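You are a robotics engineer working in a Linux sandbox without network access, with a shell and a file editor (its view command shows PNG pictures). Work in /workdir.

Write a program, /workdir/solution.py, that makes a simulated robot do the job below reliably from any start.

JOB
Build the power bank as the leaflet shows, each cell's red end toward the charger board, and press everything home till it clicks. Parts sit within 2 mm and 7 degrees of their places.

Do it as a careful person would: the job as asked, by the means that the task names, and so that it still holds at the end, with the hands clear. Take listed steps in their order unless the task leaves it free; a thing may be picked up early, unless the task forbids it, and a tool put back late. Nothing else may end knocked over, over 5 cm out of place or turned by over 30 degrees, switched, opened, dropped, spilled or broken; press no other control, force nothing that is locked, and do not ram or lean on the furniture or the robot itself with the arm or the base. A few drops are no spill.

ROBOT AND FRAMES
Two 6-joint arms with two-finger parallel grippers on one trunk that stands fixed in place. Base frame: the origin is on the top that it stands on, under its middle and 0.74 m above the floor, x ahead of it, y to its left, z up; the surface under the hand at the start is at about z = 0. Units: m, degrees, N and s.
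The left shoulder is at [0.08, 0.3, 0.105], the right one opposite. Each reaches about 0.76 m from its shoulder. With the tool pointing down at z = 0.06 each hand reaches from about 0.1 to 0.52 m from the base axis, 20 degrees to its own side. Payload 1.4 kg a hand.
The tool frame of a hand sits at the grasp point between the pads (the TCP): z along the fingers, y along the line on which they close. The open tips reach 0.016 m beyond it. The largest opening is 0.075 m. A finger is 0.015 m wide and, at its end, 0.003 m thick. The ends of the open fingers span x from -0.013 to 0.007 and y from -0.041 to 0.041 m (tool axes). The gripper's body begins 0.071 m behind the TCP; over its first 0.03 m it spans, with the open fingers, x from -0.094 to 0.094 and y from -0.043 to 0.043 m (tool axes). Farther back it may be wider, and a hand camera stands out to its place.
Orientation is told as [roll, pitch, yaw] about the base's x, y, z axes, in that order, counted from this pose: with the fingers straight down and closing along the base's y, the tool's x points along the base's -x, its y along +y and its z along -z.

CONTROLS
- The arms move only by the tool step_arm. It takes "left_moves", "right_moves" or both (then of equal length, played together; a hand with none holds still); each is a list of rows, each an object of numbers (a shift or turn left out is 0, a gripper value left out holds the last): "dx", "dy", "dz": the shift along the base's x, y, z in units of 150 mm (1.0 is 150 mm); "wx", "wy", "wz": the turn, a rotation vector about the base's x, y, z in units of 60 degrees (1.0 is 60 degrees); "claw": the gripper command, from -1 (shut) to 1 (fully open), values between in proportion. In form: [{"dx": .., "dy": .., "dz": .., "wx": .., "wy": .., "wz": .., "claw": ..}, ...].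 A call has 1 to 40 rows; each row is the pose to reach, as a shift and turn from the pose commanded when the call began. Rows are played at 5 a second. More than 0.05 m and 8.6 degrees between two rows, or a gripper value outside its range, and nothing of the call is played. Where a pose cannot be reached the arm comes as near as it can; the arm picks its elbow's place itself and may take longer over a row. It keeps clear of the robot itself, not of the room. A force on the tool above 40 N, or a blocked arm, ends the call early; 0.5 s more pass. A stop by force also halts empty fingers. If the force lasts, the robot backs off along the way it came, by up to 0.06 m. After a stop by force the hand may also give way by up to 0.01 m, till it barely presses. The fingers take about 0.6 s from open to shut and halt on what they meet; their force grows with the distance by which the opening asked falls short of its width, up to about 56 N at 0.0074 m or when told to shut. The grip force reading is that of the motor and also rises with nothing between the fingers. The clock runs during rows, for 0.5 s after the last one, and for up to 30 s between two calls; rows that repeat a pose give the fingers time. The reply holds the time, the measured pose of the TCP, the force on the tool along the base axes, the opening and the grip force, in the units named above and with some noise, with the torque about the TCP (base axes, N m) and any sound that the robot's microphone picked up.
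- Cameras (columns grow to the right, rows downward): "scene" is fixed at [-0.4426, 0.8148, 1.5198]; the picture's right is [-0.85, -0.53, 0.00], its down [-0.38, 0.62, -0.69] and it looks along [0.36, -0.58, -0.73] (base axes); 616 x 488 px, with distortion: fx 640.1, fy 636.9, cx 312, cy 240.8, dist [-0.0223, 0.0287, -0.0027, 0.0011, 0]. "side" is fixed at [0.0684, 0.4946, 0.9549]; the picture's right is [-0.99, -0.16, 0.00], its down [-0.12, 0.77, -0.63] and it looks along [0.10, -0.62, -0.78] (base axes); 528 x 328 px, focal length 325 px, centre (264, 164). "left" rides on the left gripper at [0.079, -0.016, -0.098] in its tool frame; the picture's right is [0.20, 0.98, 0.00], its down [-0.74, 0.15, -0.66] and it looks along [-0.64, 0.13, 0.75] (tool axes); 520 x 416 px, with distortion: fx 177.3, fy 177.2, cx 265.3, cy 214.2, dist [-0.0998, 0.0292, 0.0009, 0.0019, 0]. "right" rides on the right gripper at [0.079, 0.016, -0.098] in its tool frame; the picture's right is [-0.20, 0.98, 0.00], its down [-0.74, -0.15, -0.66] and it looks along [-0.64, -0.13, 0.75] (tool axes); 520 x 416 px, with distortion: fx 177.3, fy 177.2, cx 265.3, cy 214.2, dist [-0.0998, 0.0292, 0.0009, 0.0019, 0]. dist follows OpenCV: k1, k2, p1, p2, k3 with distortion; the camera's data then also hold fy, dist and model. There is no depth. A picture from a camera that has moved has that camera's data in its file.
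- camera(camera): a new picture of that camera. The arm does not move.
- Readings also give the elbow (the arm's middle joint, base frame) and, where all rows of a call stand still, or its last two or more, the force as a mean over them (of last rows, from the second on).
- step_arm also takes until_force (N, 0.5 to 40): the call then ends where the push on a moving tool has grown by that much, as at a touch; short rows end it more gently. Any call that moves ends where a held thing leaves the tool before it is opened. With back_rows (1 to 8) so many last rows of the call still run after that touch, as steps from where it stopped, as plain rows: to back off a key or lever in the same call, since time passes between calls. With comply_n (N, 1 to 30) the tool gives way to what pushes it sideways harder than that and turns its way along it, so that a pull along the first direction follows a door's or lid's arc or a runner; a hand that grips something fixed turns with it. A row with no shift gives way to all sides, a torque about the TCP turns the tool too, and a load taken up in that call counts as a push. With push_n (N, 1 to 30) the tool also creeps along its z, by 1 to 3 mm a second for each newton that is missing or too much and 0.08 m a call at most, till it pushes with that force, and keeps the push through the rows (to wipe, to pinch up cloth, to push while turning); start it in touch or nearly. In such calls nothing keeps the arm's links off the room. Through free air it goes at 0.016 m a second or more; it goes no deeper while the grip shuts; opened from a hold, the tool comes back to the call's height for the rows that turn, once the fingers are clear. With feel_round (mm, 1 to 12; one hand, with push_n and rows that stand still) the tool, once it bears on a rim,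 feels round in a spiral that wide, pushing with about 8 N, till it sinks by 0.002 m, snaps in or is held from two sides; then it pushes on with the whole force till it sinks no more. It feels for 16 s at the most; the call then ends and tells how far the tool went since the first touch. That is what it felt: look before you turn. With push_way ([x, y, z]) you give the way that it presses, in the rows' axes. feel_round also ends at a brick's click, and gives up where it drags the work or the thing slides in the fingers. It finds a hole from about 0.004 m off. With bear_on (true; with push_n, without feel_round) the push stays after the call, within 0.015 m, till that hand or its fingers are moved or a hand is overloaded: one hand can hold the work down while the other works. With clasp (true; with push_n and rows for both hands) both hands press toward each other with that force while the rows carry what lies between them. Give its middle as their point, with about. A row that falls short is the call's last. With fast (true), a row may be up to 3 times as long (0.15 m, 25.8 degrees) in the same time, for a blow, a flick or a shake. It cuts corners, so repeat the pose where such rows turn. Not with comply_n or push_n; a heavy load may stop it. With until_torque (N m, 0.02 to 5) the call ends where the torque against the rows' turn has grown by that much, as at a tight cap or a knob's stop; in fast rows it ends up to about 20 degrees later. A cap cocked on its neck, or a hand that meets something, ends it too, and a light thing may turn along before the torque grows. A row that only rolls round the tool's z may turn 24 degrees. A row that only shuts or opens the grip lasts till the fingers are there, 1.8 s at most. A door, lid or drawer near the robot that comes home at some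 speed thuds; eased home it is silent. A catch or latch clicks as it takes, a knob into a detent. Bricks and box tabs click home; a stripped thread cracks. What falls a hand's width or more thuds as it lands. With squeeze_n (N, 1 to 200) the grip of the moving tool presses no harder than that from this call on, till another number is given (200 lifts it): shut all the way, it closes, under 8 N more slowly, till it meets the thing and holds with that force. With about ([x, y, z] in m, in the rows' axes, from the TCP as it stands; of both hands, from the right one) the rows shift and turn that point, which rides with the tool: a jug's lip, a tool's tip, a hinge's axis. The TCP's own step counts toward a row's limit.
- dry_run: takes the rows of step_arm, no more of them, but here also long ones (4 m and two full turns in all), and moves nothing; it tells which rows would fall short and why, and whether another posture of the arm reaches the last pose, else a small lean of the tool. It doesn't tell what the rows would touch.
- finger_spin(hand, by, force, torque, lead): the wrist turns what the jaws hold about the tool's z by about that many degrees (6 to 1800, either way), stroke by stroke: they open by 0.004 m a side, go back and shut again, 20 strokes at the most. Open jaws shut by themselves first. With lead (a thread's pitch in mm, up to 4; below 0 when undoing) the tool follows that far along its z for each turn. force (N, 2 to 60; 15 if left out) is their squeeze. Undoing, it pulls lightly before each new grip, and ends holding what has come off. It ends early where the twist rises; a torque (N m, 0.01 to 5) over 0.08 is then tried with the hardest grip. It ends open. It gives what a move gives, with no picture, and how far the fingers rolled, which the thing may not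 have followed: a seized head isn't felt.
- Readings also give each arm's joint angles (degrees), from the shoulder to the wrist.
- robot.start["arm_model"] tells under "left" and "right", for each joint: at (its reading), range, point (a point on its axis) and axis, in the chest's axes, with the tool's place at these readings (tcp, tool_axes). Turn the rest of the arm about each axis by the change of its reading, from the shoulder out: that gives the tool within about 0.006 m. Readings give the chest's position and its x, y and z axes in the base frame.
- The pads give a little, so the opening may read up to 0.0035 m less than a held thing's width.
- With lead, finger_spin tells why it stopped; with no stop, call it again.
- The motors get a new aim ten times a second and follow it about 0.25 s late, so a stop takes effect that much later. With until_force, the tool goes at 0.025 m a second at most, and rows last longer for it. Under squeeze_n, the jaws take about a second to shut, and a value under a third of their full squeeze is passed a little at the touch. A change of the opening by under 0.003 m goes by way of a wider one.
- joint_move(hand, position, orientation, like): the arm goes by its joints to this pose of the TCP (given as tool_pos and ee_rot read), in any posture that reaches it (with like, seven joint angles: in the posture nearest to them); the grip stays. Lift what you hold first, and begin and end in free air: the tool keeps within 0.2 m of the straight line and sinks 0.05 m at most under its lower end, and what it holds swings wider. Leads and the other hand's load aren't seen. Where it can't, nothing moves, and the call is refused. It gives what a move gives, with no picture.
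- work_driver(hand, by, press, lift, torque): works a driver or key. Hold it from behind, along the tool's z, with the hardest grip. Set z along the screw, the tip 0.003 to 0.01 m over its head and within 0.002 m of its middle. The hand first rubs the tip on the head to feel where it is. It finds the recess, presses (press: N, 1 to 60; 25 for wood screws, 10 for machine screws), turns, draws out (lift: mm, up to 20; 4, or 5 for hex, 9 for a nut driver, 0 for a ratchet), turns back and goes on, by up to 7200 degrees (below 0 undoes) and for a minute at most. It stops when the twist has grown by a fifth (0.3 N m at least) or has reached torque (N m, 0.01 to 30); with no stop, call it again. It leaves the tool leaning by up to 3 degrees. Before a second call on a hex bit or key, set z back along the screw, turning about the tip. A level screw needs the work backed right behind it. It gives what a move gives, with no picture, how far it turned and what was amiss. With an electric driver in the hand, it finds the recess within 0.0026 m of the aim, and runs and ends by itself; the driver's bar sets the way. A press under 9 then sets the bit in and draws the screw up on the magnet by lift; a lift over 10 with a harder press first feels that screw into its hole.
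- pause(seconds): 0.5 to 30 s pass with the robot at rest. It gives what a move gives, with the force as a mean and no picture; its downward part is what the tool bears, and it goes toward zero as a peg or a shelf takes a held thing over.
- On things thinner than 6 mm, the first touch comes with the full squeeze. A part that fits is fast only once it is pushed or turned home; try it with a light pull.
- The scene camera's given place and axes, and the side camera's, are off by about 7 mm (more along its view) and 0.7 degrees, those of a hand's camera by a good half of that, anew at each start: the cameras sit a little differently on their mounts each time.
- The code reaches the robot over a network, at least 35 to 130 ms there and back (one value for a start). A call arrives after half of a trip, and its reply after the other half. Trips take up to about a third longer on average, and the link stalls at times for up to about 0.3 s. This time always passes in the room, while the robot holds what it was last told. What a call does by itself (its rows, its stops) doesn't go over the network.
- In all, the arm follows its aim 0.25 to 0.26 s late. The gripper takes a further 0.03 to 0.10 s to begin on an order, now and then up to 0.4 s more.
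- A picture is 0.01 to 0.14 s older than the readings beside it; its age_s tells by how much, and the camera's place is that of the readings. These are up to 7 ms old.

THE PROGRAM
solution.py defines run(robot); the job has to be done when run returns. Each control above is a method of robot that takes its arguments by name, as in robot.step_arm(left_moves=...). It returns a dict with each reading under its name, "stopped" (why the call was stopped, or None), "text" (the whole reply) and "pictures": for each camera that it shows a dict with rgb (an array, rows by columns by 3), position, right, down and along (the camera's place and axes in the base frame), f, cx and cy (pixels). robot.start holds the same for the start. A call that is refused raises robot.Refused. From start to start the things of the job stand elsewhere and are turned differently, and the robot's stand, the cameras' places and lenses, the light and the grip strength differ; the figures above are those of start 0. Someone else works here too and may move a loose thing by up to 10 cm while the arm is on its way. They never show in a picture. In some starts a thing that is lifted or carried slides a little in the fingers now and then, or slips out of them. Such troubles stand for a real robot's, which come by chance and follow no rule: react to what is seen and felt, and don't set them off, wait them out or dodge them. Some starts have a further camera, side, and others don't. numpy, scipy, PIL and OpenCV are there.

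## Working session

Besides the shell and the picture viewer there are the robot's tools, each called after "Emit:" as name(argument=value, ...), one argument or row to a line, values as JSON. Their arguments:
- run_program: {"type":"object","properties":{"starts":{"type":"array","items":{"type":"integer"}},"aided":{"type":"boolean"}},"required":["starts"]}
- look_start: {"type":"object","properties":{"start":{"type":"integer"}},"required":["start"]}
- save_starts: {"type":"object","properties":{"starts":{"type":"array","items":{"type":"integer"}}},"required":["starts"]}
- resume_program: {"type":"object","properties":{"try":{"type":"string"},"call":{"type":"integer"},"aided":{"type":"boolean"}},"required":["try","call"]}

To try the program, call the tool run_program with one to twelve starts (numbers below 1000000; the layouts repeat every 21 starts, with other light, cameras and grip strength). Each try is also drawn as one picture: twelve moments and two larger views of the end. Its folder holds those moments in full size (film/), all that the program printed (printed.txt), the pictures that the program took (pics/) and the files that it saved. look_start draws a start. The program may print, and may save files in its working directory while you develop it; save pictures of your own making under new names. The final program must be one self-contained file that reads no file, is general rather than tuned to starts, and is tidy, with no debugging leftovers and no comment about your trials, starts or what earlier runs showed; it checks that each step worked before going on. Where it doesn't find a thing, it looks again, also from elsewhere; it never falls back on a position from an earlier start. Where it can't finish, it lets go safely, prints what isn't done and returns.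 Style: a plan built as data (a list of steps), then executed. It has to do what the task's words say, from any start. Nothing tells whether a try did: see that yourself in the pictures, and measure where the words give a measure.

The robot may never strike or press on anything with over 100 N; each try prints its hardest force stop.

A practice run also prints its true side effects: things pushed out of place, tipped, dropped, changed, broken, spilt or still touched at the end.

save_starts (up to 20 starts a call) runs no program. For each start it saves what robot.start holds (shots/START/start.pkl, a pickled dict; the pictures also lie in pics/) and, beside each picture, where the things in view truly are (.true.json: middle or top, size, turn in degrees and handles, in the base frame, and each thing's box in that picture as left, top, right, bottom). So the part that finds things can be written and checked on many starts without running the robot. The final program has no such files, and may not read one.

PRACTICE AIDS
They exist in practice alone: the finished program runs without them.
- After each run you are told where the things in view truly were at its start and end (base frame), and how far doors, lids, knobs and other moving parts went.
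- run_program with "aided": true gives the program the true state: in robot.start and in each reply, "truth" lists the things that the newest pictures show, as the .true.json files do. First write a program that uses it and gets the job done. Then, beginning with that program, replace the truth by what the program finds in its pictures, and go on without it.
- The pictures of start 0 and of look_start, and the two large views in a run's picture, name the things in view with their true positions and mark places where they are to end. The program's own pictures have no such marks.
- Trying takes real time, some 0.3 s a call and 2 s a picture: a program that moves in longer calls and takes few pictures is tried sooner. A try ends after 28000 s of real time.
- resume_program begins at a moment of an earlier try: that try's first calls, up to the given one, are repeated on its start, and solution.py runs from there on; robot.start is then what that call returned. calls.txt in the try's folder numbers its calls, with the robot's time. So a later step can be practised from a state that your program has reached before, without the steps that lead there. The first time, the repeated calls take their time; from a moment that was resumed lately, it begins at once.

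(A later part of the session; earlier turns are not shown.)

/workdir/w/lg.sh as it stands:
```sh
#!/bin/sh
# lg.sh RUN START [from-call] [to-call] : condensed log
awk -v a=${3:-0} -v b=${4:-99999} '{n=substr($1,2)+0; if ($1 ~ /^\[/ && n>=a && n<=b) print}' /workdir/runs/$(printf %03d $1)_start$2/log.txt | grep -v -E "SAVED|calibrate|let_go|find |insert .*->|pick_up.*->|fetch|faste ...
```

Emit:
run_program(
  starts=[42,43,45,49,50,51,58,61,25,39,35,44],
  aided=true,
)

```text
start 42: the program ran to its end; ended at 1638 s after 763 calls; force stops 0; side effects: pb cell is still touched; picture: runs/038_start42/film.png
truly, at the start (base frame, m): white bank shell middle [0.074, -0.51, 0.012], turned -72.0 degrees; red contact strip middle [0.348, -0.13, 0.014], turned 0.0 degrees; yellow contact strip middle [0.394, -0.13, 0.014], turned 0.0 degrees; black contact strip middle [0.44, -0.13, 0.014], turned 0.0 degrees; charger board middle [0.262, -0.105, 0.018], turned -90.0 degrees; level display middle [0.151, -0.166, 0.008], turned -163.0 degrees; blue button cap middle [0.545, -0.113, 0.008], turned -172.0 degrees; round green cell middle [0.27, -0.403, 0.009], turned 147.0 degrees; round green cell middle [0.206, -0.309, 0.009], turned 144.0 degrees; round green cell middle [0.383, -0.472, 0.014], turned 108.0 degrees; round green cell middle [0.276, -0.266, 0.009], turned -79.0 degrees; round green cell middle [0.189, -0.379, 0.009], turned 141.0 degrees; round green cell middle [0.504, -0.622, 0.009], turned 11.0 degrees; orange cell strap middle [0.2, -0.623, 0.013], turned -89.0 degrees; orange cell strap middle [0.3, -0.621, 0.013], turned -89.0 degrees; blue bank lid middle [0.394, -0.313, 0.019], turned -89.0 degrees
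truly, at the end (base frame, m): white bank shell middle [0.07, -0.528, 0.012], turned -15.0 degrees; red contact strip middle [0.016, -0.513, 0.012], turned 165.0 degrees; yellow contact strip middle [0.083, -0.531, 0.012], turned 164.0 degrees; black contact strip middle [0.151, -0.55, 0.012], turned 165.0 degrees; charger board middle [-0.001, -0.508, 0.013], turned -16.0 degrees; level display middle [0.0, -0.505, 0.017], turned -15.0 degrees; blue button cap middle [0.001, -0.521, 0.02], turned 20.0 degrees; round green cell middle [0.111, -0.562, 0.013], turned -15.0 degrees; round green cell middle [0.056, -0.501, 0.013], turned -15.0 degrees; round green cell middle [0.044, -0.543, 0.013], turned -15.0 degrees; round green cell middle [0.05, -0.522, 0.013], turned -15.0 degrees; round green cell middle [0.117, -0.541, 0.013], turned -15.0 degrees; round green cell middle [0.489, -0.628, 0.056], turned 11.0 degrees; orange cell strap middle [0.2, -0.623, 0.013], turned -89.0 degrees; orange cell strap middle [0.3, -0.621, 0.013], turned -89.0 degrees; blue bank lid middle [0.394, -0.313, 0.019], turned -89.0 degrees
red strip: the red strip does not go in
left cell of the second row: there is no room to lay the cell down
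left cell of the second row: there is no room to lay the cell down
left cell of the second row: there is no room to lay the cell down
left cell of the second row: there is no room to lay the cell down
left cell of the second row: there is no room to lay the cell down
left cell of the second row: there is no room to lay the cell down
left cell of the second row: there is no room to lay the cell down
left cell of the second row: there is no room to lay the cell down
left cell of the second row: there is no room to lay the cell down
left cell of the second row: there is no room to lay the cell down
left cell of the second row: there is no room to lay the cell down
left cell of the second row: there is no room to lay the cell down
calls 763 sim 1610 real 1624 cpu 447

start 43: the program ran to its end; ended at 1238 s after 827 calls; force stops 0; side effects: none; picture: runs/038_start43/film.png
truly, at the start (base frame, m): white bank shell middle [0.216, -0.326, 0.012], turned -2.0 degrees; red contact strip middle [0.348, -0.13, 0.014], turned 0.0 degrees; yellow contact strip middle [0.394, -0.13, 0.014], turned 0.0 degrees; black contact strip middle [0.44, -0.13, 0.014], turned 0.0 degrees; charger board middle [0.262, -0.105, 0.018], turned -90.0 degrees; level display middle [0.323, -0.06, 0.008], turned -97.0 degrees; blue button cap middle [0.125, -0.176, 0.008], turned 156.0 degrees; round green cell middle [0.093, -0.445, 0.009], turned 35.0 degrees; round green cell middle [0.334, -0.675, 0.009], turned 170.0 degrees; round green cell middle [0.19, -0.415, 0.009], turned -48.0 degrees; round green cell middle [0.396, -0.519, 0.014], turned 27.0 degrees; round green cell middle [0.459, -0.478, 0.014], turned 165.0 degrees; round green cell middle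 [0.493, -0.558, 0.009], turned -94.0 degrees; orange cell strap middle [0.313, -0.614, 0.013], turned -92.0 degrees; orange cell strap middle [0.413, -0.618, 0.013], turned -92.0 degrees; blue bank lid middle [0.405, -0.315, 0.019], turned -98.0 degrees
truly, at the end (base frame, m): white bank shell middle [0.238, -0.301, 0.012], turned -74.0 degrees; red contact strip middle [0.222, -0.248, 0.012], turned -74.0 degrees; yellow contact strip middle [0.242, -0.315, 0.012], turned -74.0 degrees; black contact strip middle [0.262, -0.382, 0.012], turned -74.0 degrees; charger board middle [0.218, -0.231, 0.013], turned -74.0 degrees; level display middle [0.22, -0.23, 0.017], turned -74.0 degrees; blue button cap middle [0.208, -0.239, 0.02], turned 126.0 degrees; round green cell middle [0.232, -0.281, 0.013], turned -73.0 degrees; round green cell middle [0.252, -0.348, 0.013], turned -74.0 degrees; round green cell middle [0.211, -0.287, 0.013], turned -74.0 degrees; round green cell middle [0.253, -0.275, 0.013], turned -74.0 degrees; round green cell middle [0.273, -0.342, 0.013], turned -74.0 degrees; round green cell middle [0.231, -0.355, 0.013], turned -74.0 degrees; orange cell strap middle [0.252, -0.348, 0.021], turned -74.0 degrees; orange cell strap middle [0.234, -0.28, 0.021], turned -77.0 degrees; blue bank lid middle [0.238, -0.301, 0.025], turned -74.0 degrees
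calls 827 sim 1238 real 1104 cpu 110

start 45: the program ran to its end; ended at 1377 s after 1034 calls; force stops 0; side effects: none; picture: runs/038_start45/film.png
truly, at the start (base frame, m): white bank shell middle [0.277, -0.269, 0.012], turned -93.0 degrees; red contact strip middle [0.372, -0.088, 0.014], turned -3.0 degrees; yellow contact strip middle [0.418, -0.09, 0.014], turned -3.0 degrees; black contact strip middle [0.464, -0.092, 0.014], turned -3.0 degrees; charger board middle [0.287, -0.058, 0.018], turned -93.0 degrees; level display middle [0.171, -0.196, 0.008], turned -69.0 degrees; blue button cap middle [0.487, -0.37, 0.008], turned -4.0 degrees; round green cell middle [0.094, -0.557, 0.009], turned 144.0 degrees; round green cell middle [0.13, -0.381, 0.009], turned 90.0 degrees; round green cell middle [0.353, -0.549, 0.014], turned -155.0 degrees; round green cell middle [0.416, -0.503, 0.014], turned -7.0 degrees; round green cell middle [0.188, -0.672, 0.009], turned 12.0 degrees; round green cell middle [0.435, -0.622, 0.009], turned 137.0 degrees; orange cell strap middle [0.257, -0.611, 0.013], turned -93.0 degrees; orange cell strap middle [0.357, -0.616, 0.013], turned -93.0 degrees; blue bank lid middle [0.413, -0.32, 0.019], turned -83.0 degrees
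truly, at the end (base frame, m): white bank shell middle [0.275, -0.261, 0.012], turned -94.0 degrees; red contact strip middle [0.279, -0.206, 0.012], turned -94.0 degrees; yellow contact strip middle [0.274, -0.275, 0.012], turned -94.0 degrees; black contact strip middle [0.27, -0.345, 0.012], turned -94.0 degrees; charger board middle [0.28, -0.188, 0.013], turned -94.0 degrees; level display middle [0.283, -0.188, 0.017], turned -94.0 degrees; blue button cap middle [0.269, -0.193, 0.02], turned 20.0 degrees; round green cell middle [0.25, -0.309, 0.013], turned -94.0 degrees; round green cell middle [0.13, -0.381, 0.009], turned 90.0 degrees; round green cell middle [0.272, -0.31, 0.013], turned -94.0 degrees; round green cell middle [0.277, -0.24, 0.013], turned -94.0 degrees; round green cell middle [0.299, -0.242, 0.013], turned -94.0 degrees; round green cell middle [0.255, -0.239, 0.013], turned -94.0 degrees; orange cell strap middle [0.257, -0.611, 0.013], turned -93.0 degrees; orange cell strap middle [0.357, -0.616, 0.013], turned -93.0 degrees; blue bank lid middle [0.413, -0.32, 0.019], turned -83.0 degrees
left cell of the second row: no cell is to be seen within reach
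left cell of the second row: the grip on the cell failed
left cell of the second row: the grip on the cell failed
left cell of the second row: no cell is to be seen within reach
left cell of the second row: the grip on the cell failed
left cell of the second row: the cell has moved
calls 1034 sim 1377 real 1294 cpu 226

start 49: the program ran to its end; ended at 474 s after 347 calls; force stops 0; side effects: none; picture: runs/038_start49/film.png
truly, at the start (base frame, m): white bank shell middle [0.248, -0.208, 0.012], turned 88.0 degrees; red contact strip middle [0.385, -0.02, 0.014], turned 8.0 degrees; yellow contact strip middle [0.43, -0.013, 0.014], turned 8.0 degrees; black contact strip middle [0.476, -0.007, 0.014], turned 8.0 degrees; charger board middle [0.296, -0.007, 0.018], turned -82.0 degrees; level display middle [0.087, -0.16, 0.008], turned -175.0 degrees; blue button cap middle [0.417, -0.348, 0.004], turned -4.0 degrees; round green cell middle [0.133, -0.229, 0.009], turned 94.0 degrees; round green cell middle [0.151, -0.39, 0.009], turned -132.0 degrees; round green cell middle [0.133, -0.478, 0.009], turned -15.0 degrees; round green cell middle [0.274, -0.323, 0.009], turned -38.0 degrees; round green cell middle [0.497, -0.189, 0.009], turned 91.0 degrees; round green cell middle [0.505, -0.422, 0.009], turned 122.0 degrees; orange cell strap middle [0.313, -0.562, 0.013], turned -81.0 degrees; orange cell strap middle [0.412, -0.547, 0.013], turned -81.0 degrees; blue bank lid middle [0.397, -0.222, 0.019], turned -91.0 degrees
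truly, at the end (base frame, m): white bank shell middle [0.249, -0.208, 0.012], turned 89.0 degrees; red contact strip middle [0.385, -0.02, 0.014], turned 8.0 degrees; yellow contact strip middle [0.43, -0.013, 0.014], turned 8.0 degrees; black contact strip middle [0.476, -0.007, 0.014], turned 8.0 degrees; charger board middle [0.248, -0.282, 0.013], turned 89.0 degrees; level display middle [0.228, -0.239, 0.016], turned -4.0 degrees; blue button cap middle [0.259, -0.276, 0.02], turned 139.0 degrees; round green cell middle [0.133, -0.229, 0.009], turned 94.0 degrees; round green cell middle [0.151, -0.39, 0.009], turned -132.0 degrees; round green cell middle [0.133, -0.478, 0.009], turned -15.0 degrees; round green cell middle [0.275, -0.323, 0.009], turned -38.0 degrees; round green cell middle [0.497, -0.189, 0.009], turned 91.0 degrees; round green cell middle [0.505, -0.422, 0.009], turned 122.0 degrees; orange cell strap middle [0.313, -0.562, 0.013], turned -81.0 degrees; orange cell strap middle [0.412, -0.547, 0.013], turned -81.0 degrees; blue bank lid middle [0.397, -0.222, 0.019], turned -91.0 degrees
display: stopped in row 23 (right hand): the held thing left the tool; the commanded pose is now the measured one
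display: no display is to be seen within reach
display: no display is to be seen within reach
display: no display is to be seen within reach
calls 347 sim 474 real 515 cpu 78

start 50: the program ran to its end; ended at 867 s after 657 calls; force stops 0; side effects: none; picture: runs/038_start50/film.png
truly, at the start (base frame, m): white bank shell middle [0.212, -0.358, 0.012], turned -9.0 degrees; red contact strip middle [0.296, -0.083, 0.014], turned -2.0 degrees; yellow contact strip middle [0.342, -0.085, 0.014], turned -2.0 degrees; black contact strip middle [0.387, -0.087, 0.014], turned -2.0 degrees; charger board middle [0.211, -0.054, 0.018], turned -92.0 degrees; level display middle [0.217, -0.216, 0.008], turned -99.0 degrees; blue button cap middle [0.34, -0.271, 0.008], turned 68.0 degrees; round green cell middle [0.276, -0.537, 0.014], turned -51.0 degrees; round green cell middle [0.489, -0.462, 0.009], turned -91.0 degrees; round green cell middle [0.307, -0.454, 0.014], turned 83.0 degrees; round green cell middle [0.362, -0.496, 0.014], turned -92.0 degrees; round green cell middle [0.508, -0.546, 0.009], turned 106.0 degrees; round green cell middle [0.163, -0.465, 0.009], turned -9.0 degrees; orange cell strap middle [0.216, -0.626, 0.013], turned -102.0 degrees; orange cell strap middle [0.313, -0.647, 0.013], turned -102.0 degrees; blue bank lid middle [0.43, -0.316, 0.019], turned -90.0 degrees
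truly, at the end (base frame, m): white bank shell middle [0.244, -0.305, 0.012], turned 59.0 degrees; red contact strip middle [0.214, -0.353, 0.012], turned -121.0 degrees; yellow contact strip middle [0.25, -0.292, 0.012], turned -120.0 degrees; black contact strip middle [0.287, -0.232, 0.012], turned -121.0 degrees; charger board middle [0.206, -0.368, 0.013], turned 59.0 degrees; level display middle [0.203, -0.366, 0.017], turned -120.0 degrees; blue button cap middle [0.219, -0.369, 0.02], turned 16.0 degrees; round green cell middle [0.276, -0.537, 0.014], turned -51.0 degrees; round green cell middle [0.489, -0.462, 0.009], turned -91.0 degrees; round green cell middle [0.307, -0.454, 0.014], turned 83.0 degrees; round green cell middle [0.362, -0.496, 0.014], turned -92.0 degrees; round green cell middle [0.508, -0.546, 0.009], turned 106.0 degrees; round green cell middle [0.163, -0.465, 0.009], turned -9.0 degrees; orange cell strap middle [0.216, -0.626, 0.013], turned -102.0 degrees; orange cell strap middle [0.313, -0.647, 0.013], turned -102.0 degrees; blue bank lid middle [0.43, -0.316, 0.019], turned -90.0 degrees
black strip: no black strip is to be seen within reach
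black strip: no black strip is to be seen within reach
black strip: no black strip is to be seen within reach
calls 657 sim 867 real 864 cpu 126

start 51: the program ran to its end; ended at 1337 s after 873 calls; force stops 0; side effects: none; picture: runs/038_start51/film.png
truly, at the start (base frame, m): white bank shell middle [0.242, -0.303, 0.012], turned -4.0 degrees; red contact strip middle [0.348, -0.13, 0.014], turned 0.0 degrees; yellow contact strip middle [0.394, -0.13, 0.014], turned 0.0 degrees; black contact strip middle [0.44, -0.13, 0.014], turned 0.0 degrees; charger board middle [0.262, -0.105, 0.018], turned -90.0 degrees; blue button cap middle [0.35, -0.056, 0.008], turned 86.0 degrees; round green cell middle [0.412, -0.689, 0.009], turned -64.0 degrees; round green cell middle [0.248, -0.232, 0.009], turned -12.0 degrees; round green cell middle [0.117, -0.453, 0.009], turned 20.0 degrees; round green cell middle [0.272, -0.385, 0.009], turned 23.0 degrees; round green cell middle [0.241, -0.418, 0.009], turned -158.0 degrees; round green cell middle [0.322, -0.692, 0.009], turned -158.0 degrees; orange cell strap middle [0.309, -0.612, 0.013], turned -87.0 degrees; orange cell strap middle [0.408, -0.606, 0.013], turned -87.0 degrees; blue bank lid middle [0.413, -0.348, 0.019], turned -89.0 degrees; teal back cover middle [0.42, 0.24, 0.018], turned -90.0 degrees
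truly, at the end (base frame, m): white bank shell middle [0.095, -0.543, 0.012], turned 0.0 degrees; red contact strip middle [0.039, -0.543, 0.012], turned 180.0 degrees; yellow contact strip middle [0.108, -0.543, 0.012], turned 180.0 degrees; black contact strip middle [0.179, -0.544, 0.012], turned 180.0 degrees; charger board middle [0.021, -0.543, 0.013], turned 0.0 degrees; round green cell middle [0.144, -0.522, 0.013], turned 0.0 degrees; round green cell middle [0.074, -0.543, 0.013], turned 0.0 degrees; round green cell middle [0.074, -0.521, 0.013], turned 0.0 degrees; round green cell middle [0.143, -0.566, 0.013], turned 0.0 degrees; round green cell middle [0.144, -0.544, 0.013], turned 0.0 degrees; orange cell strap middle [0.074, -0.543, 0.021], turned -180.0 degrees; orange cell strap middle [0.144, -0.544, 0.021], turned 180.0 degrees; blue bank lid middle [0.095, -0.543, 0.024], turned 0.0 degrees; teal back cover middle [0.42, 0.24, 0.018], turned -90.0 degrees; blue parts rest middle [0.42, 0.24, 0.01], turned -90.0 degrees; open handset middle [0.29, 0.24, 0.014], turned -90.0 degrees
red strip: the red strip does not go in
calls 873 sim 1337 real 1143 cpu 109

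start 58: the program ran to its end; ended at 733 s after 569 calls; force stops 0; side effects: none; picture: runs/038_start58/film.png
truly, at the start (base frame, m): white bank shell middle [0.24, -0.282, 0.012], turned 0.0 degrees; red contact strip middle [0.32, -0.114, 0.014], turned -13.0 degrees; yellow contact strip middle [0.365, -0.124, 0.014], turned -13.0 degrees; black contact strip middle [0.41, -0.134, 0.014], turned -13.0 degrees; charger board middle [0.242, -0.07, 0.018], turned -103.0 degrees; level display middle [0.169, -0.466, 0.008], turned -97.0 degrees; blue button cap middle [0.27, -0.373, 0.008], turned -59.0 degrees; round green cell middle [0.236, -0.545, 0.014], turned 73.0 degrees; round green cell middle [0.127, -0.68, 0.009], turned -12.0 degrees; round green cell middle [0.303, -0.379, 0.009], turned -87.0 degrees; round green cell middle [0.482, -0.343, 0.009], turned 82.0 degrees; round green cell middle [0.515, -0.638, 0.009], turned -139.0 degrees; round green cell middle [0.114, -0.518, 0.009], turned 163.0 degrees; orange cell strap middle [0.246, -0.679, 0.013], turned -75.0 degrees; orange cell strap middle [0.342, -0.653, 0.013], turned -75.0 degrees; blue bank lid middle [0.404, -0.316, 0.019], turned -90.0 degrees
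truly, at the end (base frame, m): white bank shell middle [0.238, -0.3, 0.012], turned 61.0 degrees; red contact strip middle [0.01, -0.546, 0.002], turned 165.0 degrees; yellow contact strip middle [0.365, -0.124, 0.014], turned -13.0 degrees; black contact strip middle [0.41, -0.134, 0.014], turned -13.0 degrees; charger board middle [0.203, -0.365, 0.013], turned 61.0 degrees; level display middle [0.2, -0.363, 0.017], turned -119.0 degrees; blue button cap middle [0.215, -0.365, 0.02], turned -56.0 degrees; round green cell middle [0.236, -0.545, 0.014], turned 73.0 degrees; round green cell middle [0.127, -0.68, 0.009], turned -12.0 degrees; round green cell middle [0.303, -0.379, 0.009], turned -87.0 degrees; round green cell middle [0.482, -0.343, 0.009], turned 82.0 degrees; round green cell middle [0.515, -0.638, 0.009], turned -139.0 degrees; round green cell middle [0.114, -0.518, 0.009], turned 163.0 degrees; orange cell strap middle [0.246, -0.679, 0.013], turned -75.0 degrees; orange cell strap middle [0.342, -0.653, 0.013], turned -75.0 degrees; blue bank lid middle [0.404, -0.316, 0.019], turned -90.0 degrees
red strip: the red strip does not go in
red strip: the red strip does not go in
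red strip: the red strip does not go in
red strip: the grip on the red strip failed
red strip: the grip on the red strip failed
red strip: the grip on the red strip failed
red strip: the grip on the red strip failed
red strip: the grip on the red strip failed
red strip: the grip on the red strip failed
red strip: the grip on the red strip failed
red strip: the grip on the red strip failed
red strip: the grip on the red strip failed
calls 569 sim 733 real 677 cpu 71

start 61: the program ran to its end; ended at 1256 s after 799 calls; force stops 0; side effects: none; picture: runs/038_start61/film.png
truly, at the start (base frame, m): white bank shell middle [0.222, -0.244, 0.012], turned -88.0 degrees; red contact strip middle [0.293, -0.054, 0.014], turned -6.0 degrees; yellow contact strip middle [0.339, -0.058, 0.014], turned -6.0 degrees; black contact strip middle [0.384, -0.063, 0.014], turned -6.0 degrees; charger board middle [0.21, -0.02, 0.018], turned -96.0 degrees; level display middle [0.165, -0.368, 0.008], turned -84.0 degrees; blue button cap middle [0.126, -0.204, 0.008], turned 29.0 degrees; round green cell middle [0.059, -0.506, 0.009], turned -58.0 degrees; round green cell middle [0.283, -0.629, 0.009], turned -140.0 degrees; round green cell middle [0.386, -0.43, 0.016], turned 44.0 degrees; round green cell middle [0.422, -0.619, 0.009], turned 147.0 degrees; round green cell middle [0.125, -0.627, 0.009], turned -32.0 degrees; round green cell middle [0.427, -0.183, 0.009], turned -102.0 degrees; orange cell strap middle [0.215, -0.566, 0.013], turned -90.0 degrees; orange cell strap middle [0.315, -0.566, 0.013], turned -90.0 degrees; blue bank lid middle [0.345, -0.267, 0.019], turned -96.0 degrees
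truly, at the end (base frame, m): white bank shell middle [0.219, -0.237, 0.012], turned -87.0 degrees; red contact strip middle [0.216, -0.181, 0.012], turned -87.0 degrees; yellow contact strip middle [0.22, -0.251, 0.012], turned -86.0 degrees; black contact strip middle [0.224, -0.321, 0.012], turned -87.0 degrees; charger board middle [0.215, -0.164, 0.013], turned -87.0 degrees; level display middle [0.218, -0.163, 0.017], turned -87.0 degrees; round green cell middle [0.196, -0.217, 0.013], turned -86.0 degrees; round green cell middle [0.2, -0.287, 0.013], turned -87.0 degrees; round green cell middle [0.222, -0.286, 0.013], turned -87.0 degrees; round green cell middle [0.244, -0.285, 0.013], turned -87.0 degrees; round green cell middle [0.218, -0.216, 0.013], turned -87.0 degrees; round green cell middle [0.24, -0.215, 0.013], turned -87.0 degrees; orange cell strap middle [0.218, -0.216, 0.021], turned -87.0 degrees; orange cell strap middle [0.222, -0.286, 0.021], turned -87.0 degrees; blue bank lid middle [0.219, -0.237, 0.024], turned -87.0 degrees; teal back cover middle [0.37, 0.29, 0.018], turned -90.0 degrees
calls 799 sim 1256 real 1086 cpu 101

start 25: the program ran to its end; ended at 1192 s after 785 calls; force stops 0; side effects: none; picture: runs/038_start25/film.png
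truly, at the start (base frame, m): white bank shell middle [0.28, -0.32, 0.012], turned -90.0 degrees; red contact strip middle [0.32, -0.115, 0.014], turned -3.0 degrees; yellow contact strip middle [0.366, -0.117, 0.014], turned -3.0 degrees; black contact strip middle [0.412, -0.12, 0.014], turned -3.0 degrees; charger board middle [0.236, -0.086, 0.018], turned -93.0 degrees; level display middle [0.145, -0.237, 0.008], turned -154.0 degrees; round green cell middle [0.346, -0.541, 0.014], turned -59.0 degrees; round green cell middle [0.15, -0.597, 0.009], turned -33.0 degrees; round green cell middle [0.139, -0.423, 0.009], turned -158.0 degrees; round green cell middle [0.142, -0.504, 0.009], turned -101.0 degrees; round green cell middle [0.456, -0.628, 0.009], turned 88.0 degrees; round green cell middle [0.426, -0.537, 0.014], turned 130.0 degrees; orange cell strap middle [0.271, -0.62, 0.013], turned -93.0 degrees; orange cell strap middle [0.371, -0.626, 0.013], turned -93.0 degrees; blue bank lid middle [0.373, -0.343, 0.019], turned -91.0 degrees; teal back cover middle [0.42, 0.24, 0.018], turned -90.0 degrees
truly, at the end (base frame, m): white bank shell middle [0.278, -0.312, 0.012], turned -89.0 degrees; red contact strip middle [0.277, -0.256, 0.012], turned -89.0 degrees; yellow contact strip middle [0.278, -0.326, 0.012], turned -89.0 degrees; black contact strip middle [0.279, -0.396, 0.012], turned -89.0 degrees; charger board middle [0.277, -0.238, 0.013], turned -90.0 degrees; level display middle [0.28, -0.238, 0.017], turned 91.0 degrees; blue button cap middle [0.265, -0.244, 0.02], turned -75.0 degrees; round green cell middle [0.278, -0.361, 0.013], turned -89.0 degrees; round green cell middle [0.277, -0.291, 0.013], turned -89.0 degrees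; round green cell middle [0.299, -0.291, 0.013], turned -89.0 degrees; round green cell middle [0.255, -0.291, 0.013], turned -89.0 degrees; round green cell middle [0.3, -0.361, 0.013], turned -89.0 degrees; round green cell middle [0.256, -0.361, 0.013], turned -89.0 degrees; orange cell strap middle [0.278, -0.361, 0.021], turned -89.0 degrees; orange cell strap middle [0.277, -0.291, 0.021], turned -89.0 degrees; blue bank lid middle [0.278, -0.312, 0.024], turned -89.0 degrees
calls 785 sim 1192 real 1045 cpu 102

start 39: the program ran to its end; ended at 1360 s after 945 calls; force stops 0; side effects: none; picture: runs/038_start39/film.png
truly, at the start (base frame, m): white bank shell middle [0.281, -0.307, 0.012], turned -105.0 degrees; red contact strip middle [0.352, -0.098, 0.014], turned -1.0 degrees; yellow contact strip middle [0.398, -0.099, 0.014], turned -1.0 degrees; black contact strip middle [0.444, -0.1, 0.014], turned -1.0 degrees; charger board middle [0.266, -0.071, 0.018], turned -91.0 degrees; level display middle [0.155, -0.14, 0.008], turned -140.0 degrees; blue button cap middle [0.496, -0.161, 0.008], turned 101.0 degrees; round green cell middle [0.258, -0.48, 0.015], turned 12.0 degrees; round green cell middle [0.151, -0.362, 0.009], turned 167.0 degrees; round green cell middle [0.135, -0.59, 0.009], turned 119.0 degrees; round green cell middle [0.335, -0.617, 0.009], turned 176.0 degrees; round green cell middle [0.448, -0.561, 0.014], turned -81.0 degrees; round green cell middle [0.146, -0.431, 0.009], turned 13.0 degrees; orange cell strap middle [0.264, -0.639, 0.013], turned -112.0 degrees; orange cell strap middle [0.357, -0.676, 0.013], turned -112.0 degrees; blue bank lid middle [0.408, -0.311, 0.019], turned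 -100.0 degrees
truly, at the end (base frame, m): white bank shell middle [0.277, -0.298, 0.012], turned -104.0 degrees; red contact strip middle [0.291, -0.244, 0.012], turned -104.0 degrees; yellow contact strip middle [0.274, -0.311, 0.012], turned -103.0 degrees; black contact strip middle [0.257, -0.379, 0.012], turned -104.0 degrees; charger board middle [0.295, -0.227, 0.013], turned -104.0 degrees; level display middle [0.298, -0.227, 0.017], turned 75.0 degrees; round green cell middle [0.261, -0.272, 0.013], turned -104.0 degrees; round green cell middle [0.244, -0.34, 0.013], turned -104.0 degrees; round green cell middle [0.282, -0.278, 0.013], turned -104.0 degrees; round green cell middle [0.304, -0.283, 0.013], turned -104.0 degrees; round green cell middle [0.287, -0.351, 0.013], turned -103.0 degrees; round green cell middle [0.265, -0.346, 0.013], turned -104.0 degrees; orange cell strap middle [0.265, -0.346, 0.021], turned -104.0 degrees; orange cell strap middle [0.282, -0.278, 0.021], turned -104.0 degrees; blue bank lid middle [0.277, -0.295, 0.026], turned -104.0 degrees; teal back cover middle [0.42, 0.24, 0.018], turned -90.0 degrees
button cap: the cap has moved
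lid: stopped in row 6 (right hand): the held thing left the tool; the commanded pose is now the measured one
lid: no lid is to be seen within reach
lid: no lid is to be seen within reach
lid: no lid is to be seen within reach
calls 945 sim 1360 real 1183 cpu 118

start 35: the program ran to its end; ended at 1159 s after 809 calls; force stops 0; side effects: none; picture: runs/038_start35/film.png
truly, at the start (base frame, m): white bank shell middle [0.282, -0.311, 0.012], turned -86.0 degrees; red contact strip middle [0.368, -0.119, 0.014], turned 4.0 degrees; yellow contact strip middle [0.414, -0.115, 0.014], turned 4.0 degrees; black contact strip middle [0.46, -0.112, 0.014], turned 4.0 degrees; charger board middle [0.281, -0.1, 0.018], turned -86.0 degrees; level display middle [0.15, -0.347, 0.008], turned 166.0 degrees; blue button cap middle [0.276, -0.464, 0.013], turned -12.0 degrees; round green cell middle [0.491, -0.592, 0.009], turned -89.0 degrees; round green cell middle [0.117, -0.528, 0.009], turned 92.0 degrees; round green cell middle [0.297, -0.603, 0.009], turned -175.0 degrees; round green cell middle [0.189, -0.42, 0.009], turned 39.0 degrees; round green cell middle [0.149, -0.431, 0.009], turned -118.0 degrees; round green cell middle [0.457, -0.471, 0.014], turned 103.0 degrees; orange cell strap middle [0.199, -0.667, 0.013], turned -76.0 degrees; orange cell strap middle [0.296, -0.642, 0.013], turned -76.0 degrees; blue bank lid middle [0.388, -0.321, 0.019], turned -97.0 degrees
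truly, at the end (base frame, m): white bank shell middle [0.232, -0.279, 0.012], turned -86.0 degrees; red contact strip middle [0.229, -0.223, 0.012], turned -86.0 degrees; yellow contact strip middle [0.232, -0.293, 0.012], turned -86.0 degrees; black contact strip middle [0.237, -0.363, 0.012], turned -86.0 degrees; charger board middle [0.227, -0.206, 0.013], turned -87.0 degrees; level display middle [0.23, -0.206, 0.017], turned -86.0 degrees; blue button cap middle [0.216, -0.212, 0.02], turned 24.0 degrees; round green cell middle [0.213, -0.329, 0.013], turned -86.0 degrees; round green cell middle [0.252, -0.257, 0.013], turned -86.0 degrees; round green cell middle [0.257, -0.327, 0.013], turned -86.0 degrees; round green cell middle [0.23, -0.258, 0.013], turned -86.0 degrees; round green cell middle [0.235, -0.328, 0.013], turned -86.0 degrees; orange cell strap middle [0.23, -0.258, 0.021], turned -86.0 degrees; blue bank lid middle [0.232, -0.279, 0.024], turned -86.0 degrees; teal back cover middle [0.42, 0.24, 0.018], turned -90.0 degrees; blue parts rest middle [0.42, 0.24, 0.01], turned -90.0 degrees
calls 809 sim 1159 real 1067 cpu 109

start 44: the program ran to its end; ended at 1387 s after 896 calls; force stops 0; side effects: none; picture: runs/038_start44/film.png
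truly, at the start (base frame, m): white bank shell middle [0.247, -0.271, 0.012], turned -89.0 degrees; red contact strip middle [0.253, -0.044, 0.014], turned 1.0 degrees; yellow contact strip middle [0.299, -0.043, 0.014], turned 1.0 degrees; black contact strip middle [0.345, -0.043, 0.014], turned 1.0 degrees; charger board middle [0.166, -0.021, 0.018], turned -89.0 degrees; level display middle [0.415, -0.142, 0.008], turned 178.0 degrees; blue button cap middle [0.082, -0.074, 0.008], turned 166.0 degrees; round green cell middle [0.118, -0.192, 0.009], turned -61.0 degrees; round green cell middle [0.214, -0.45, 0.015], turned -151.0 degrees; round green cell middle [0.496, -0.564, 0.009], turned -113.0 degrees; round green cell middle [0.28, -0.455, 0.014], turned -91.0 degrees; round green cell middle [0.215, -0.631, 0.009], turned -155.0 degrees; round green cell middle [0.076, -0.574, 0.009], turned -35.0 degrees; orange cell strap middle [0.186, -0.57, 0.013], turned -87.0 degrees; orange cell strap middle [0.286, -0.564, 0.013], turned -87.0 degrees; blue bank lid middle [0.361, -0.284, 0.019], turned -91.0 degrees
truly, at the end (base frame, m): white bank shell middle [0.246, -0.262, 0.012], turned -87.0 degrees; charger board middle [0.243, -0.188, 0.013], turned -87.0 degrees; level display middle [0.246, -0.188, 0.017], turned 93.0 degrees; blue button cap middle [0.231, -0.194, 0.02], turned 147.0 degrees; round green cell middle [0.245, -0.241, 0.013], turned -87.0 degrees; blue bank lid middle [0.246, -0.262, 0.024], turned -87.0 degrees; teal back cover middle [0.37, 0.29, 0.018], turned -90.0 degrees; blue parts rest middle [0.37, 0.29, 0.01], turned -90.0 degrees; phone leaflet middle [0.569, 0.29, 0.133], turned -90.0 degrees; open handset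 middle [0.24, 0.29, 0.014], turned -90.0 degrees; black parts rest middle [0.246, -0.044, 0.007], turned -89.0 degrees; coin motor middle [0.37, 0.135, 0.015], turned -90.0 degrees; black loudspeaker middle [0.288, 0.135, 0.013], turned -90.0 degrees; black parts rest middle [0.362, -0.274, 0.01], turned -91.0 degrees; blue parts rest middle [0.29, 0.475, 0.007], turned -90.0 degrees; sim card middle [0.37, 0.073, 0.013], turned -90.0 degrees
calls 896 sim 1387 real 1182 cpu 109
```

```bash
cd /workdir/w; n=$(grep -n "STATE yellow" ../runs/038_start50/log.txt | sed -E 's/.*\[([0-9]+) .*/\1/' | head -1); n=$(grep "STATE yellow" ../runs/038_start50/log.txt | sed -E 's/^\[([0-9]+) .*/\1/'); sh lg.sh 38 50 $n $((n+75)) | cut -c1-200; echo; n=$(grep "STATE second strap" ../runs/038_start39/log.txt | sed -E 's/^\[([0-9]+) .*/\1/'); sh lg.sh 38 39 $n $((n+65)) | cut -c1-200
```

```text
368 STATE yellow strip
368 choose_shell black strip 
374 fused black strip way(1.00,2) (v371 v374) -> (1.90 Fit(P(381.8,-87.2,5.8 h177.4 t0.0) s1.00 v0.93)) 
374 locate Fit(P(381.8,-87.2,5.8 h177.4 t0.0) s1.00 v0.93) EST (262.4,-11.3,13.0) y118 t0 TRUE (261.9,-10.6,14.0) y-61 t0 foot5
377 choose black strip Pick(P(-0.0,-0.0,14.5 h90.0 t0.0) y90 w3 o15 c1.0)) 
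382 close_in Fit(P(381.8,-87.2,5.8 h177.4 t0.0) s0.00 v0.00)
384 glide P(381.8,-87.2,20.3 h-92.6 t0.0) err [-2.05 -1.03 -0.2] F [ 1.3 0.3 -0.1]
385 make_up P(381.8,-87.2,20.3 h-92.6 t0.0) 1.60 err [ 0.76 1.12 -0.66] F [-0.7 -0.4 1.3]
386 grip 4.30 15 4.6
387 grip 0 15 3.6
388 glide P(381.8,-87.2,32.3 h-92.6 t0.0) err [ 0.24 0.95 -2.34] F [ 0.2 -0.7 0.6]
393 sight_held v393 True s0.89 v0.56) held P(-0.1,0.0,13.6 h-90.0 t0.0) EST (70.6,-1.1,48.4) y-157 t0 TRUE (70.8,0.6,49.0) y-157 t1 foot40
396 sight_held v396 True s0.91 v0.56) held P(-0.2,0.0,13.5 h-90.0 t0.0) EST (70.0,0.6,36.0) y-158 t0 TRUE (69.5,0.9,36.0) y-158 t1 foot27
402 sight_held v402 True s1.00 v0.28) held P(-0.2,0.0,13.5 h-90.0 t0.0) EST (85.1,-0.6,21.3) y-180 t0 TRUE (84.4,-0.6,21.0) y-180 t0 foot13
403 grip 7.00 8.7
405 seems_placed black strip -> True 
410 push 4 err [-2.32 -0.41 -1.47] F [-0.4 -0.3 0.7]
411 push 7 err [-2.54 -0.79 -1.77] F [0.6 0.5 2.7]
413 press black strip (-5 20 17) 3 -> True 
414 seems_placed black strip -> True 
418 push 7 err [-6.61 -1.75 -5.6] F [0.3 0. 0.9]
420 press black strip (-5 -20 17) 3 -> False 
423 find_shell 
432 fused black strip way(1.00,2) (v426 v429 v432) -> (1.96 Fit(P(279.8,-234.0,5.8 h59.2 t0.2) s0.99 v0.77)) 
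432 fused black strip way(0.97,2) (v426 v429 v432) -> (1.90 Fit(P(279.8,-234.0,5.8 h59.2 t0.2) s0.99 v0.77)) 
432 fused black strip way(0.97,1) (v426 v429 v432) -> (1.75 Fit(P(286.5,-221.8,7.2 h-175.9 t90.0) s0.93 v0.52)) 
432 fused black strip way(0.90,2) (v426 v429 v432) -> (1.73 Fit(P(279.9,-233.9,5.9 h59.1 t0.9) s1.00 v0.72)) 
432 locate Fit(P(279.8,-234.0,5.8 h59.2 t0.2) s0.99 v0.77) EST (83.8,1.0,14.6) y0 t1 TRUE (84.7,0.7,12.0) y-180 t0 foot4
432 examine black strip -> False 
433 seems_placed black strip -> True 
440 push 7 err [-4.31 -1.77 -4.02] F [ 0.4 -0.2 1.7]
442 press black strip (-5 20 17) 3 -> True 
443 seems_placed black strip -> True 

769 STATE second strap
769 choose_shell lid 
775 fused lid way(1.00,2) (v772 v775) -> (1.97 Fit(P(410.1,-309.7,17.1 h-100.0 t0.0) s0.99 v0.96)) 
775 locate Fit(P(410.1,-309.7,17.1 h-100.0 t0.0) s0.99 v0.96) EST (-18.9,129.1,20.6) y4 t0 TRUE (-19.1,130.3,19.0) y4 t0 foot16
778 choose lid Pick(P(-0.0,0.0,2.0 h-0.0 t0.0) y180 w68 o75 c1.3)) 
784 close_in Fit(P(409.9,-310.3,17.3 h-100.2 t0.1) s1.00 v0.60)
787 make_up P(409.9,-310.3,19.3 h-100.2 t0.1) 1.60 err [ 0.36 0.01 0.58] F [-0.7 -0.1 0.3]
788 grip 0 15 67.5
789 glide P(409.9,-310.3,31.3 h-100.2 t0.1) err [ 0.57 -0.02 -2.77] F [-0.1 -0.4 -0.8]
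794 sight_held v794 True s0.86 v0.49) held P(0.9,0.0,2.0 h-0.0 t0.2) EST (0.3,46.6,42.4) y0 t1 TRUE (0.5,47.5,41.0) y0 t1 foot38
797 sight_held v797 True s0.94 v0.49) held P(1.0,0.0,1.9 h-0.0 t0.2) EST (-2.2,-41.4,42.5) y0 t0 TRUE (-3.2,-41.0,42.0) y0 t1 foot38
800 sight_held v800 True s1.00 v0.50) held P(1.0,0.0,2.0 h-0.0 t0.1) EST (-1.2,0.1,32.8) y-0 t0 TRUE (-1.9,-0.5,32.0) y0 t0 foot29
801 !! stopped in row 6 (right hand): the held thing left the tool; the commanded pose is now the measured one ['stopped in row 6 (right hand): the held thing left the to
801 MISHAP stopped in row 6 (right hand): the held thing left the tool; the commanded pose is now the measured one
802 grip 0 35.7
803 recover 
803 choose_shell lid 
809 fused lid way(1.00,2) (v806 v809) -> (1.68 Fit(P(279.9,-294.5,23.6 h-104.0 t1.1) s0.95 v0.99)) 
809 fused lid way(0.97,1) (v806 v809) -> (1.62 Fit(P(280.1,-293.8,23.7 h-104.2 t0.8) s0.94 v0.99)) 
809 fused lid way(0.90,2) (v806 v809) -> (1.53 Fit(P(279.9,-294.7,23.5 h-104.0 t1.4) s0.95 v1.00)) 
809 locate Fit(P(279.9,-294.5,23.6 h-104.0 t1.1) s0.95 v0.99) EST (-1.6,-0.3,26.2) y-0 t1 TRUE (-2.9,-0.7,26.0) y0 t2 foot21
```

```bash
cd /workdir/w; n=$(grep "STATE display" ../runs/038_start58/log.txt | sed -E 's/^\[([0-9]+) .*/\1/'); sh lg.sh 38 58 $n $((n+135)) | cut -c1-200
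```

```text
237 STATE display
237 choose_shell red strip 
243 fused red strip way(1.00,2) (v240 v243) -> (0.73 Fit(P(317.4,-114.5,5.7 h167.0 t0.1) s0.78 v1.00)) 
243 locate Fit(P(317.4,-114.5,5.7 h167.0 t0.1) s0.78 v1.00) EST (190.8,21.5,14.0) y107 t0 TRUE (190.9,21.3,14.0) y-73 t0 foot5
245 ?? dry 9 right hand would fall short: row 9 (row 9: the arm would meet the robot's body; short by 0.009 m and 2.0 degrees; no clear posture reaches the last pose from
247 ?? dry 9 right hand would fall short: row 9 (row 9: the arm would meet the robot's body; short by 0.009 m and 2.0 degrees; no clear posture reaches the last pose from
250 choose red strip Pick(P(0.0,12.1,14.5 h90.0 t12.0) y270 w3 o15 c1.8)) 
257 close_in Fit(P(318.4,-114.6,5.6 h167.1 t0.2) s0.95 v1.00)
259 make_up P(315.6,-126.4,20.1 h-103.0 t12.0) 1.60 err [-0.53 0.35 1.17] F [-0.3 -0.1 0.7]
260 grip 4.30 15 4.8
261 grip 0 15 2.9
262 glide P(315.6,-126.4,32.1 h-103.0 t12.0) err [-1.08 -1.86 -2.71] F [0.5 0.9 0.2]
267 sight_held v267 True s0.83 v0.28) held P(-15.7,0.0,12.6 h90.0 t12.0) EST (-42.6,-1.6,48.9) y23 t1 TRUE (-41.7,0.2,48.0) y-158 t3 foot39
270 sight_held v270 True s0.74 v0.28) held P(-15.6,0.0,12.6 h90.0 t12.0) EST (-42.2,1.3,35.6) y22 t0 TRUE (-42.7,1.9,35.0) y-159 t3 foot26
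273 sight_held v273 True s0.87 v0.28) held P(-15.6,0.0,12.6 h90.0 t12.0) EST (-42.3,1.0,36.1) y22 t0 TRUE (-41.8,2.4,36.0) y-159 t3 foot27
275 sight_held v275 True s0.70 v0.28) held P(-15.6,0.0,12.6 h90.0 t12.0) EST (-41.8,0.1,36.4) y22 t0 TRUE (-41.3,1.6,36.0) y-159 t3 foot27
282 sight_held v282 True s1.00 v0.13) held P(-15.8,0.0,9.8 h90.0 t11.9) EST (-56.7,-0.2,15.6) y-0 t0 TRUE (-55.6,-0.7,12.0) y-180 t3 foot3
282 kept_in_grip -> False 
282 MISHAP the red strip does not go in
283 grip 0 2.9
284 recover 
289 sight_held v289 True s0.83 v0.29) held P(-14.8,0.0,10.5 h90.0 t11.9) EST (-42.0,0.2,48.5) y21 t0 TRUE (-41.8,2.4,46.0) y-160 t4 foot37
291 sight_held v291 True s0.75 v0.29) held P(-14.7,0.0,10.6 h90.0 t11.9) EST (-42.3,0.8,36.1) y22 t0 TRUE (-42.2,1.1,33.0) y-158 t3 foot25
294 sight_held v294 True s0.75 v0.29) held P(-14.7,0.0,10.6 h90.0 t11.9) EST (-42.0,0.4,36.7) y22 t0 TRUE (-42.2,1.1,34.0) y-158 t3 foot25
299 glide P(201.1,-333.8,20.3 h150.0 t11.9) err [ 1.54 1.25 8.14] F [0.6 0.4 6.8]
300 glide P(201.1,-333.8,20.3 h150.0 t11.9) err [ 1.03 1.27 8.03] F [ 0.5 -0.5 8.1]
300 lower -> False 
300 MISHAP the red strip does not go in
301 grip 0 2.9
302 recover 
307 sight_held v307 True s0.83 v0.29) held P(-14.5,0.0,10.7 h90.0 t12.0) EST (-41.9,0.8,49.7) y21 t0 TRUE (-34.1,1.1,47.0) y-159 t4 foot38
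309 sight_held v309 True s0.71 v0.29) held P(-14.5,0.0,10.7 h90.0 t12.0) EST (-42.1,0.7,37.0) y22 t0 TRUE (-40.8,0.7,34.0) y-158 t4 foot26
314 glide P(198.2,-340.0,20.3 h150.2 t12.0) err [ 1.6 1.12 8.31] F [ 3.3 -0.3 7.6]
315 glide P(198.2,-340.0,20.3 h150.2 t12.0) err [ 0.98 1.23 8.5] F [ 1.7 -0.1 7.5]
315 lower -> False 
315 MISHAP the red strip does not go in
316 grip 0 2.9
317 recover 
318 resting_place red strip red strip@P(-14.5,0.0,10.7 h90.0 t12.0) P(-0.0,12.0,13.5 h90.0 t12.0) Grip(point=(0, 12, 15), yaw=270, width=3 -> P(0.0,-545.0,0.7 h-15.0 t0.0
321 sight_held v321 True s0.88 v0.29) held P(-14.5,0.0,10.7 h90.0 t12.1) EST (-331.0,81.6,50.4) y-75 t0 TRUE (-325.9,84.6,47.0) y104 t4 foot38
322 glide P(3.1,-533.4,14.2 h75.0 t12.1) err [ 0.2 0.4 2.46] F [-0.2 1.6 1.7]
323 grip 13 13.1
324 put_down red strip 
324 choose_shell red strip 
330 fused red strip way(1.00,2) (v327 v330) -> (0.04 Fit(P(4.8,-547.0,-0.1 h-15.3 t0.0) s0.74 v1.00)) 
330 locate Fit(P(4.8,-547.0,-0.1 h-15.3 t0.0) s0.74 v1.00) EST (-332.3,77.1,7.9) y-76 t0 TRUE (-325.7,80.2,2.0) y104 t90 foot0
332 ?? dry 18 right hand would fall short: row 16, 18 (row 16: the arm would meet the robot's body; short by 0.008 m and 2.0 degrees; no clear posture reaches the last po
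334 ?? dry 18 right hand would fall short: row 16, 18 (row 16: the arm would meet the robot's body; short by 0.008 m and 2.0 degrees; no clear posture reaches the last po
337 choose red strip Pick(P(0.0,12.1,14.5 h90.0 t12.0) y90 w3 o15 c1.3)) 
341 close_in Fit(P(1.2,-545.7,-0.0 h-15.3 t0.0) s0.60 v1.00)
342 make_up P(8.0,-535.3,14.4 h74.7 t12.0) 1.60 err [ 0.47 -0.98 0.51] F [0. 0.2 0.4]
343 grip 4.30 15 4.0
344 grip 0 15 0.0
345 grip 15.00 14.8
345 MISHAP the grip on the red strip failed
346 grip 17.80 18.1
347 recover 
347 choose_shell red strip 
353 fused red strip way(1.00,2) (v350 v353) -> (0.04 Fit(P(4.9,-546.9,-0.1 h-15.2 t0.0) s0.74 v1.00)) 
353 locate Fit(P(4.9,-546.9,-0.1 h-15.2 t0.0) s0.74 v1.00) EST (-332.2,77.0,7.9) y-75 t0 TRUE (-325.7,80.2,2.0) y104 t90 foot0
355 ?? dry 18 right hand would fall short: row 16, 18 (row 16: the arm would meet the robot's body; short by 0.01 m and 2.0 degrees; no clear posture reaches the last pos
357 ?? dry 18 right hand would fall short: row 16, 18 (row 16: the arm would meet the robot's body; short by 0.01 m and 2.0 degrees; no clear posture reaches the last pos
360 choose red strip Pick(P(-0.0,-12.0,14.5 h90.0 t0.0) y270 w3 o15 c0.1)) 
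364 close_in Fit(P(1.4,-546.3,-0.0 h-15.1 t0.1) s0.57 v1.00)
365 make_up P(1.8,-558.5,14.4 h74.8 t0.0) 1.60 err [-0.07 -0.53 0.16] F [-0.1 -0.7 -0.5]
366 grip 4.30 15 4.9
367 grip 0 15 0.0
368 grip 15.00 15.0
368 MISHAP the grip on the red strip failed
369 grip 18.00 17.8
372 recover 
372 choose_shell red strip 
```

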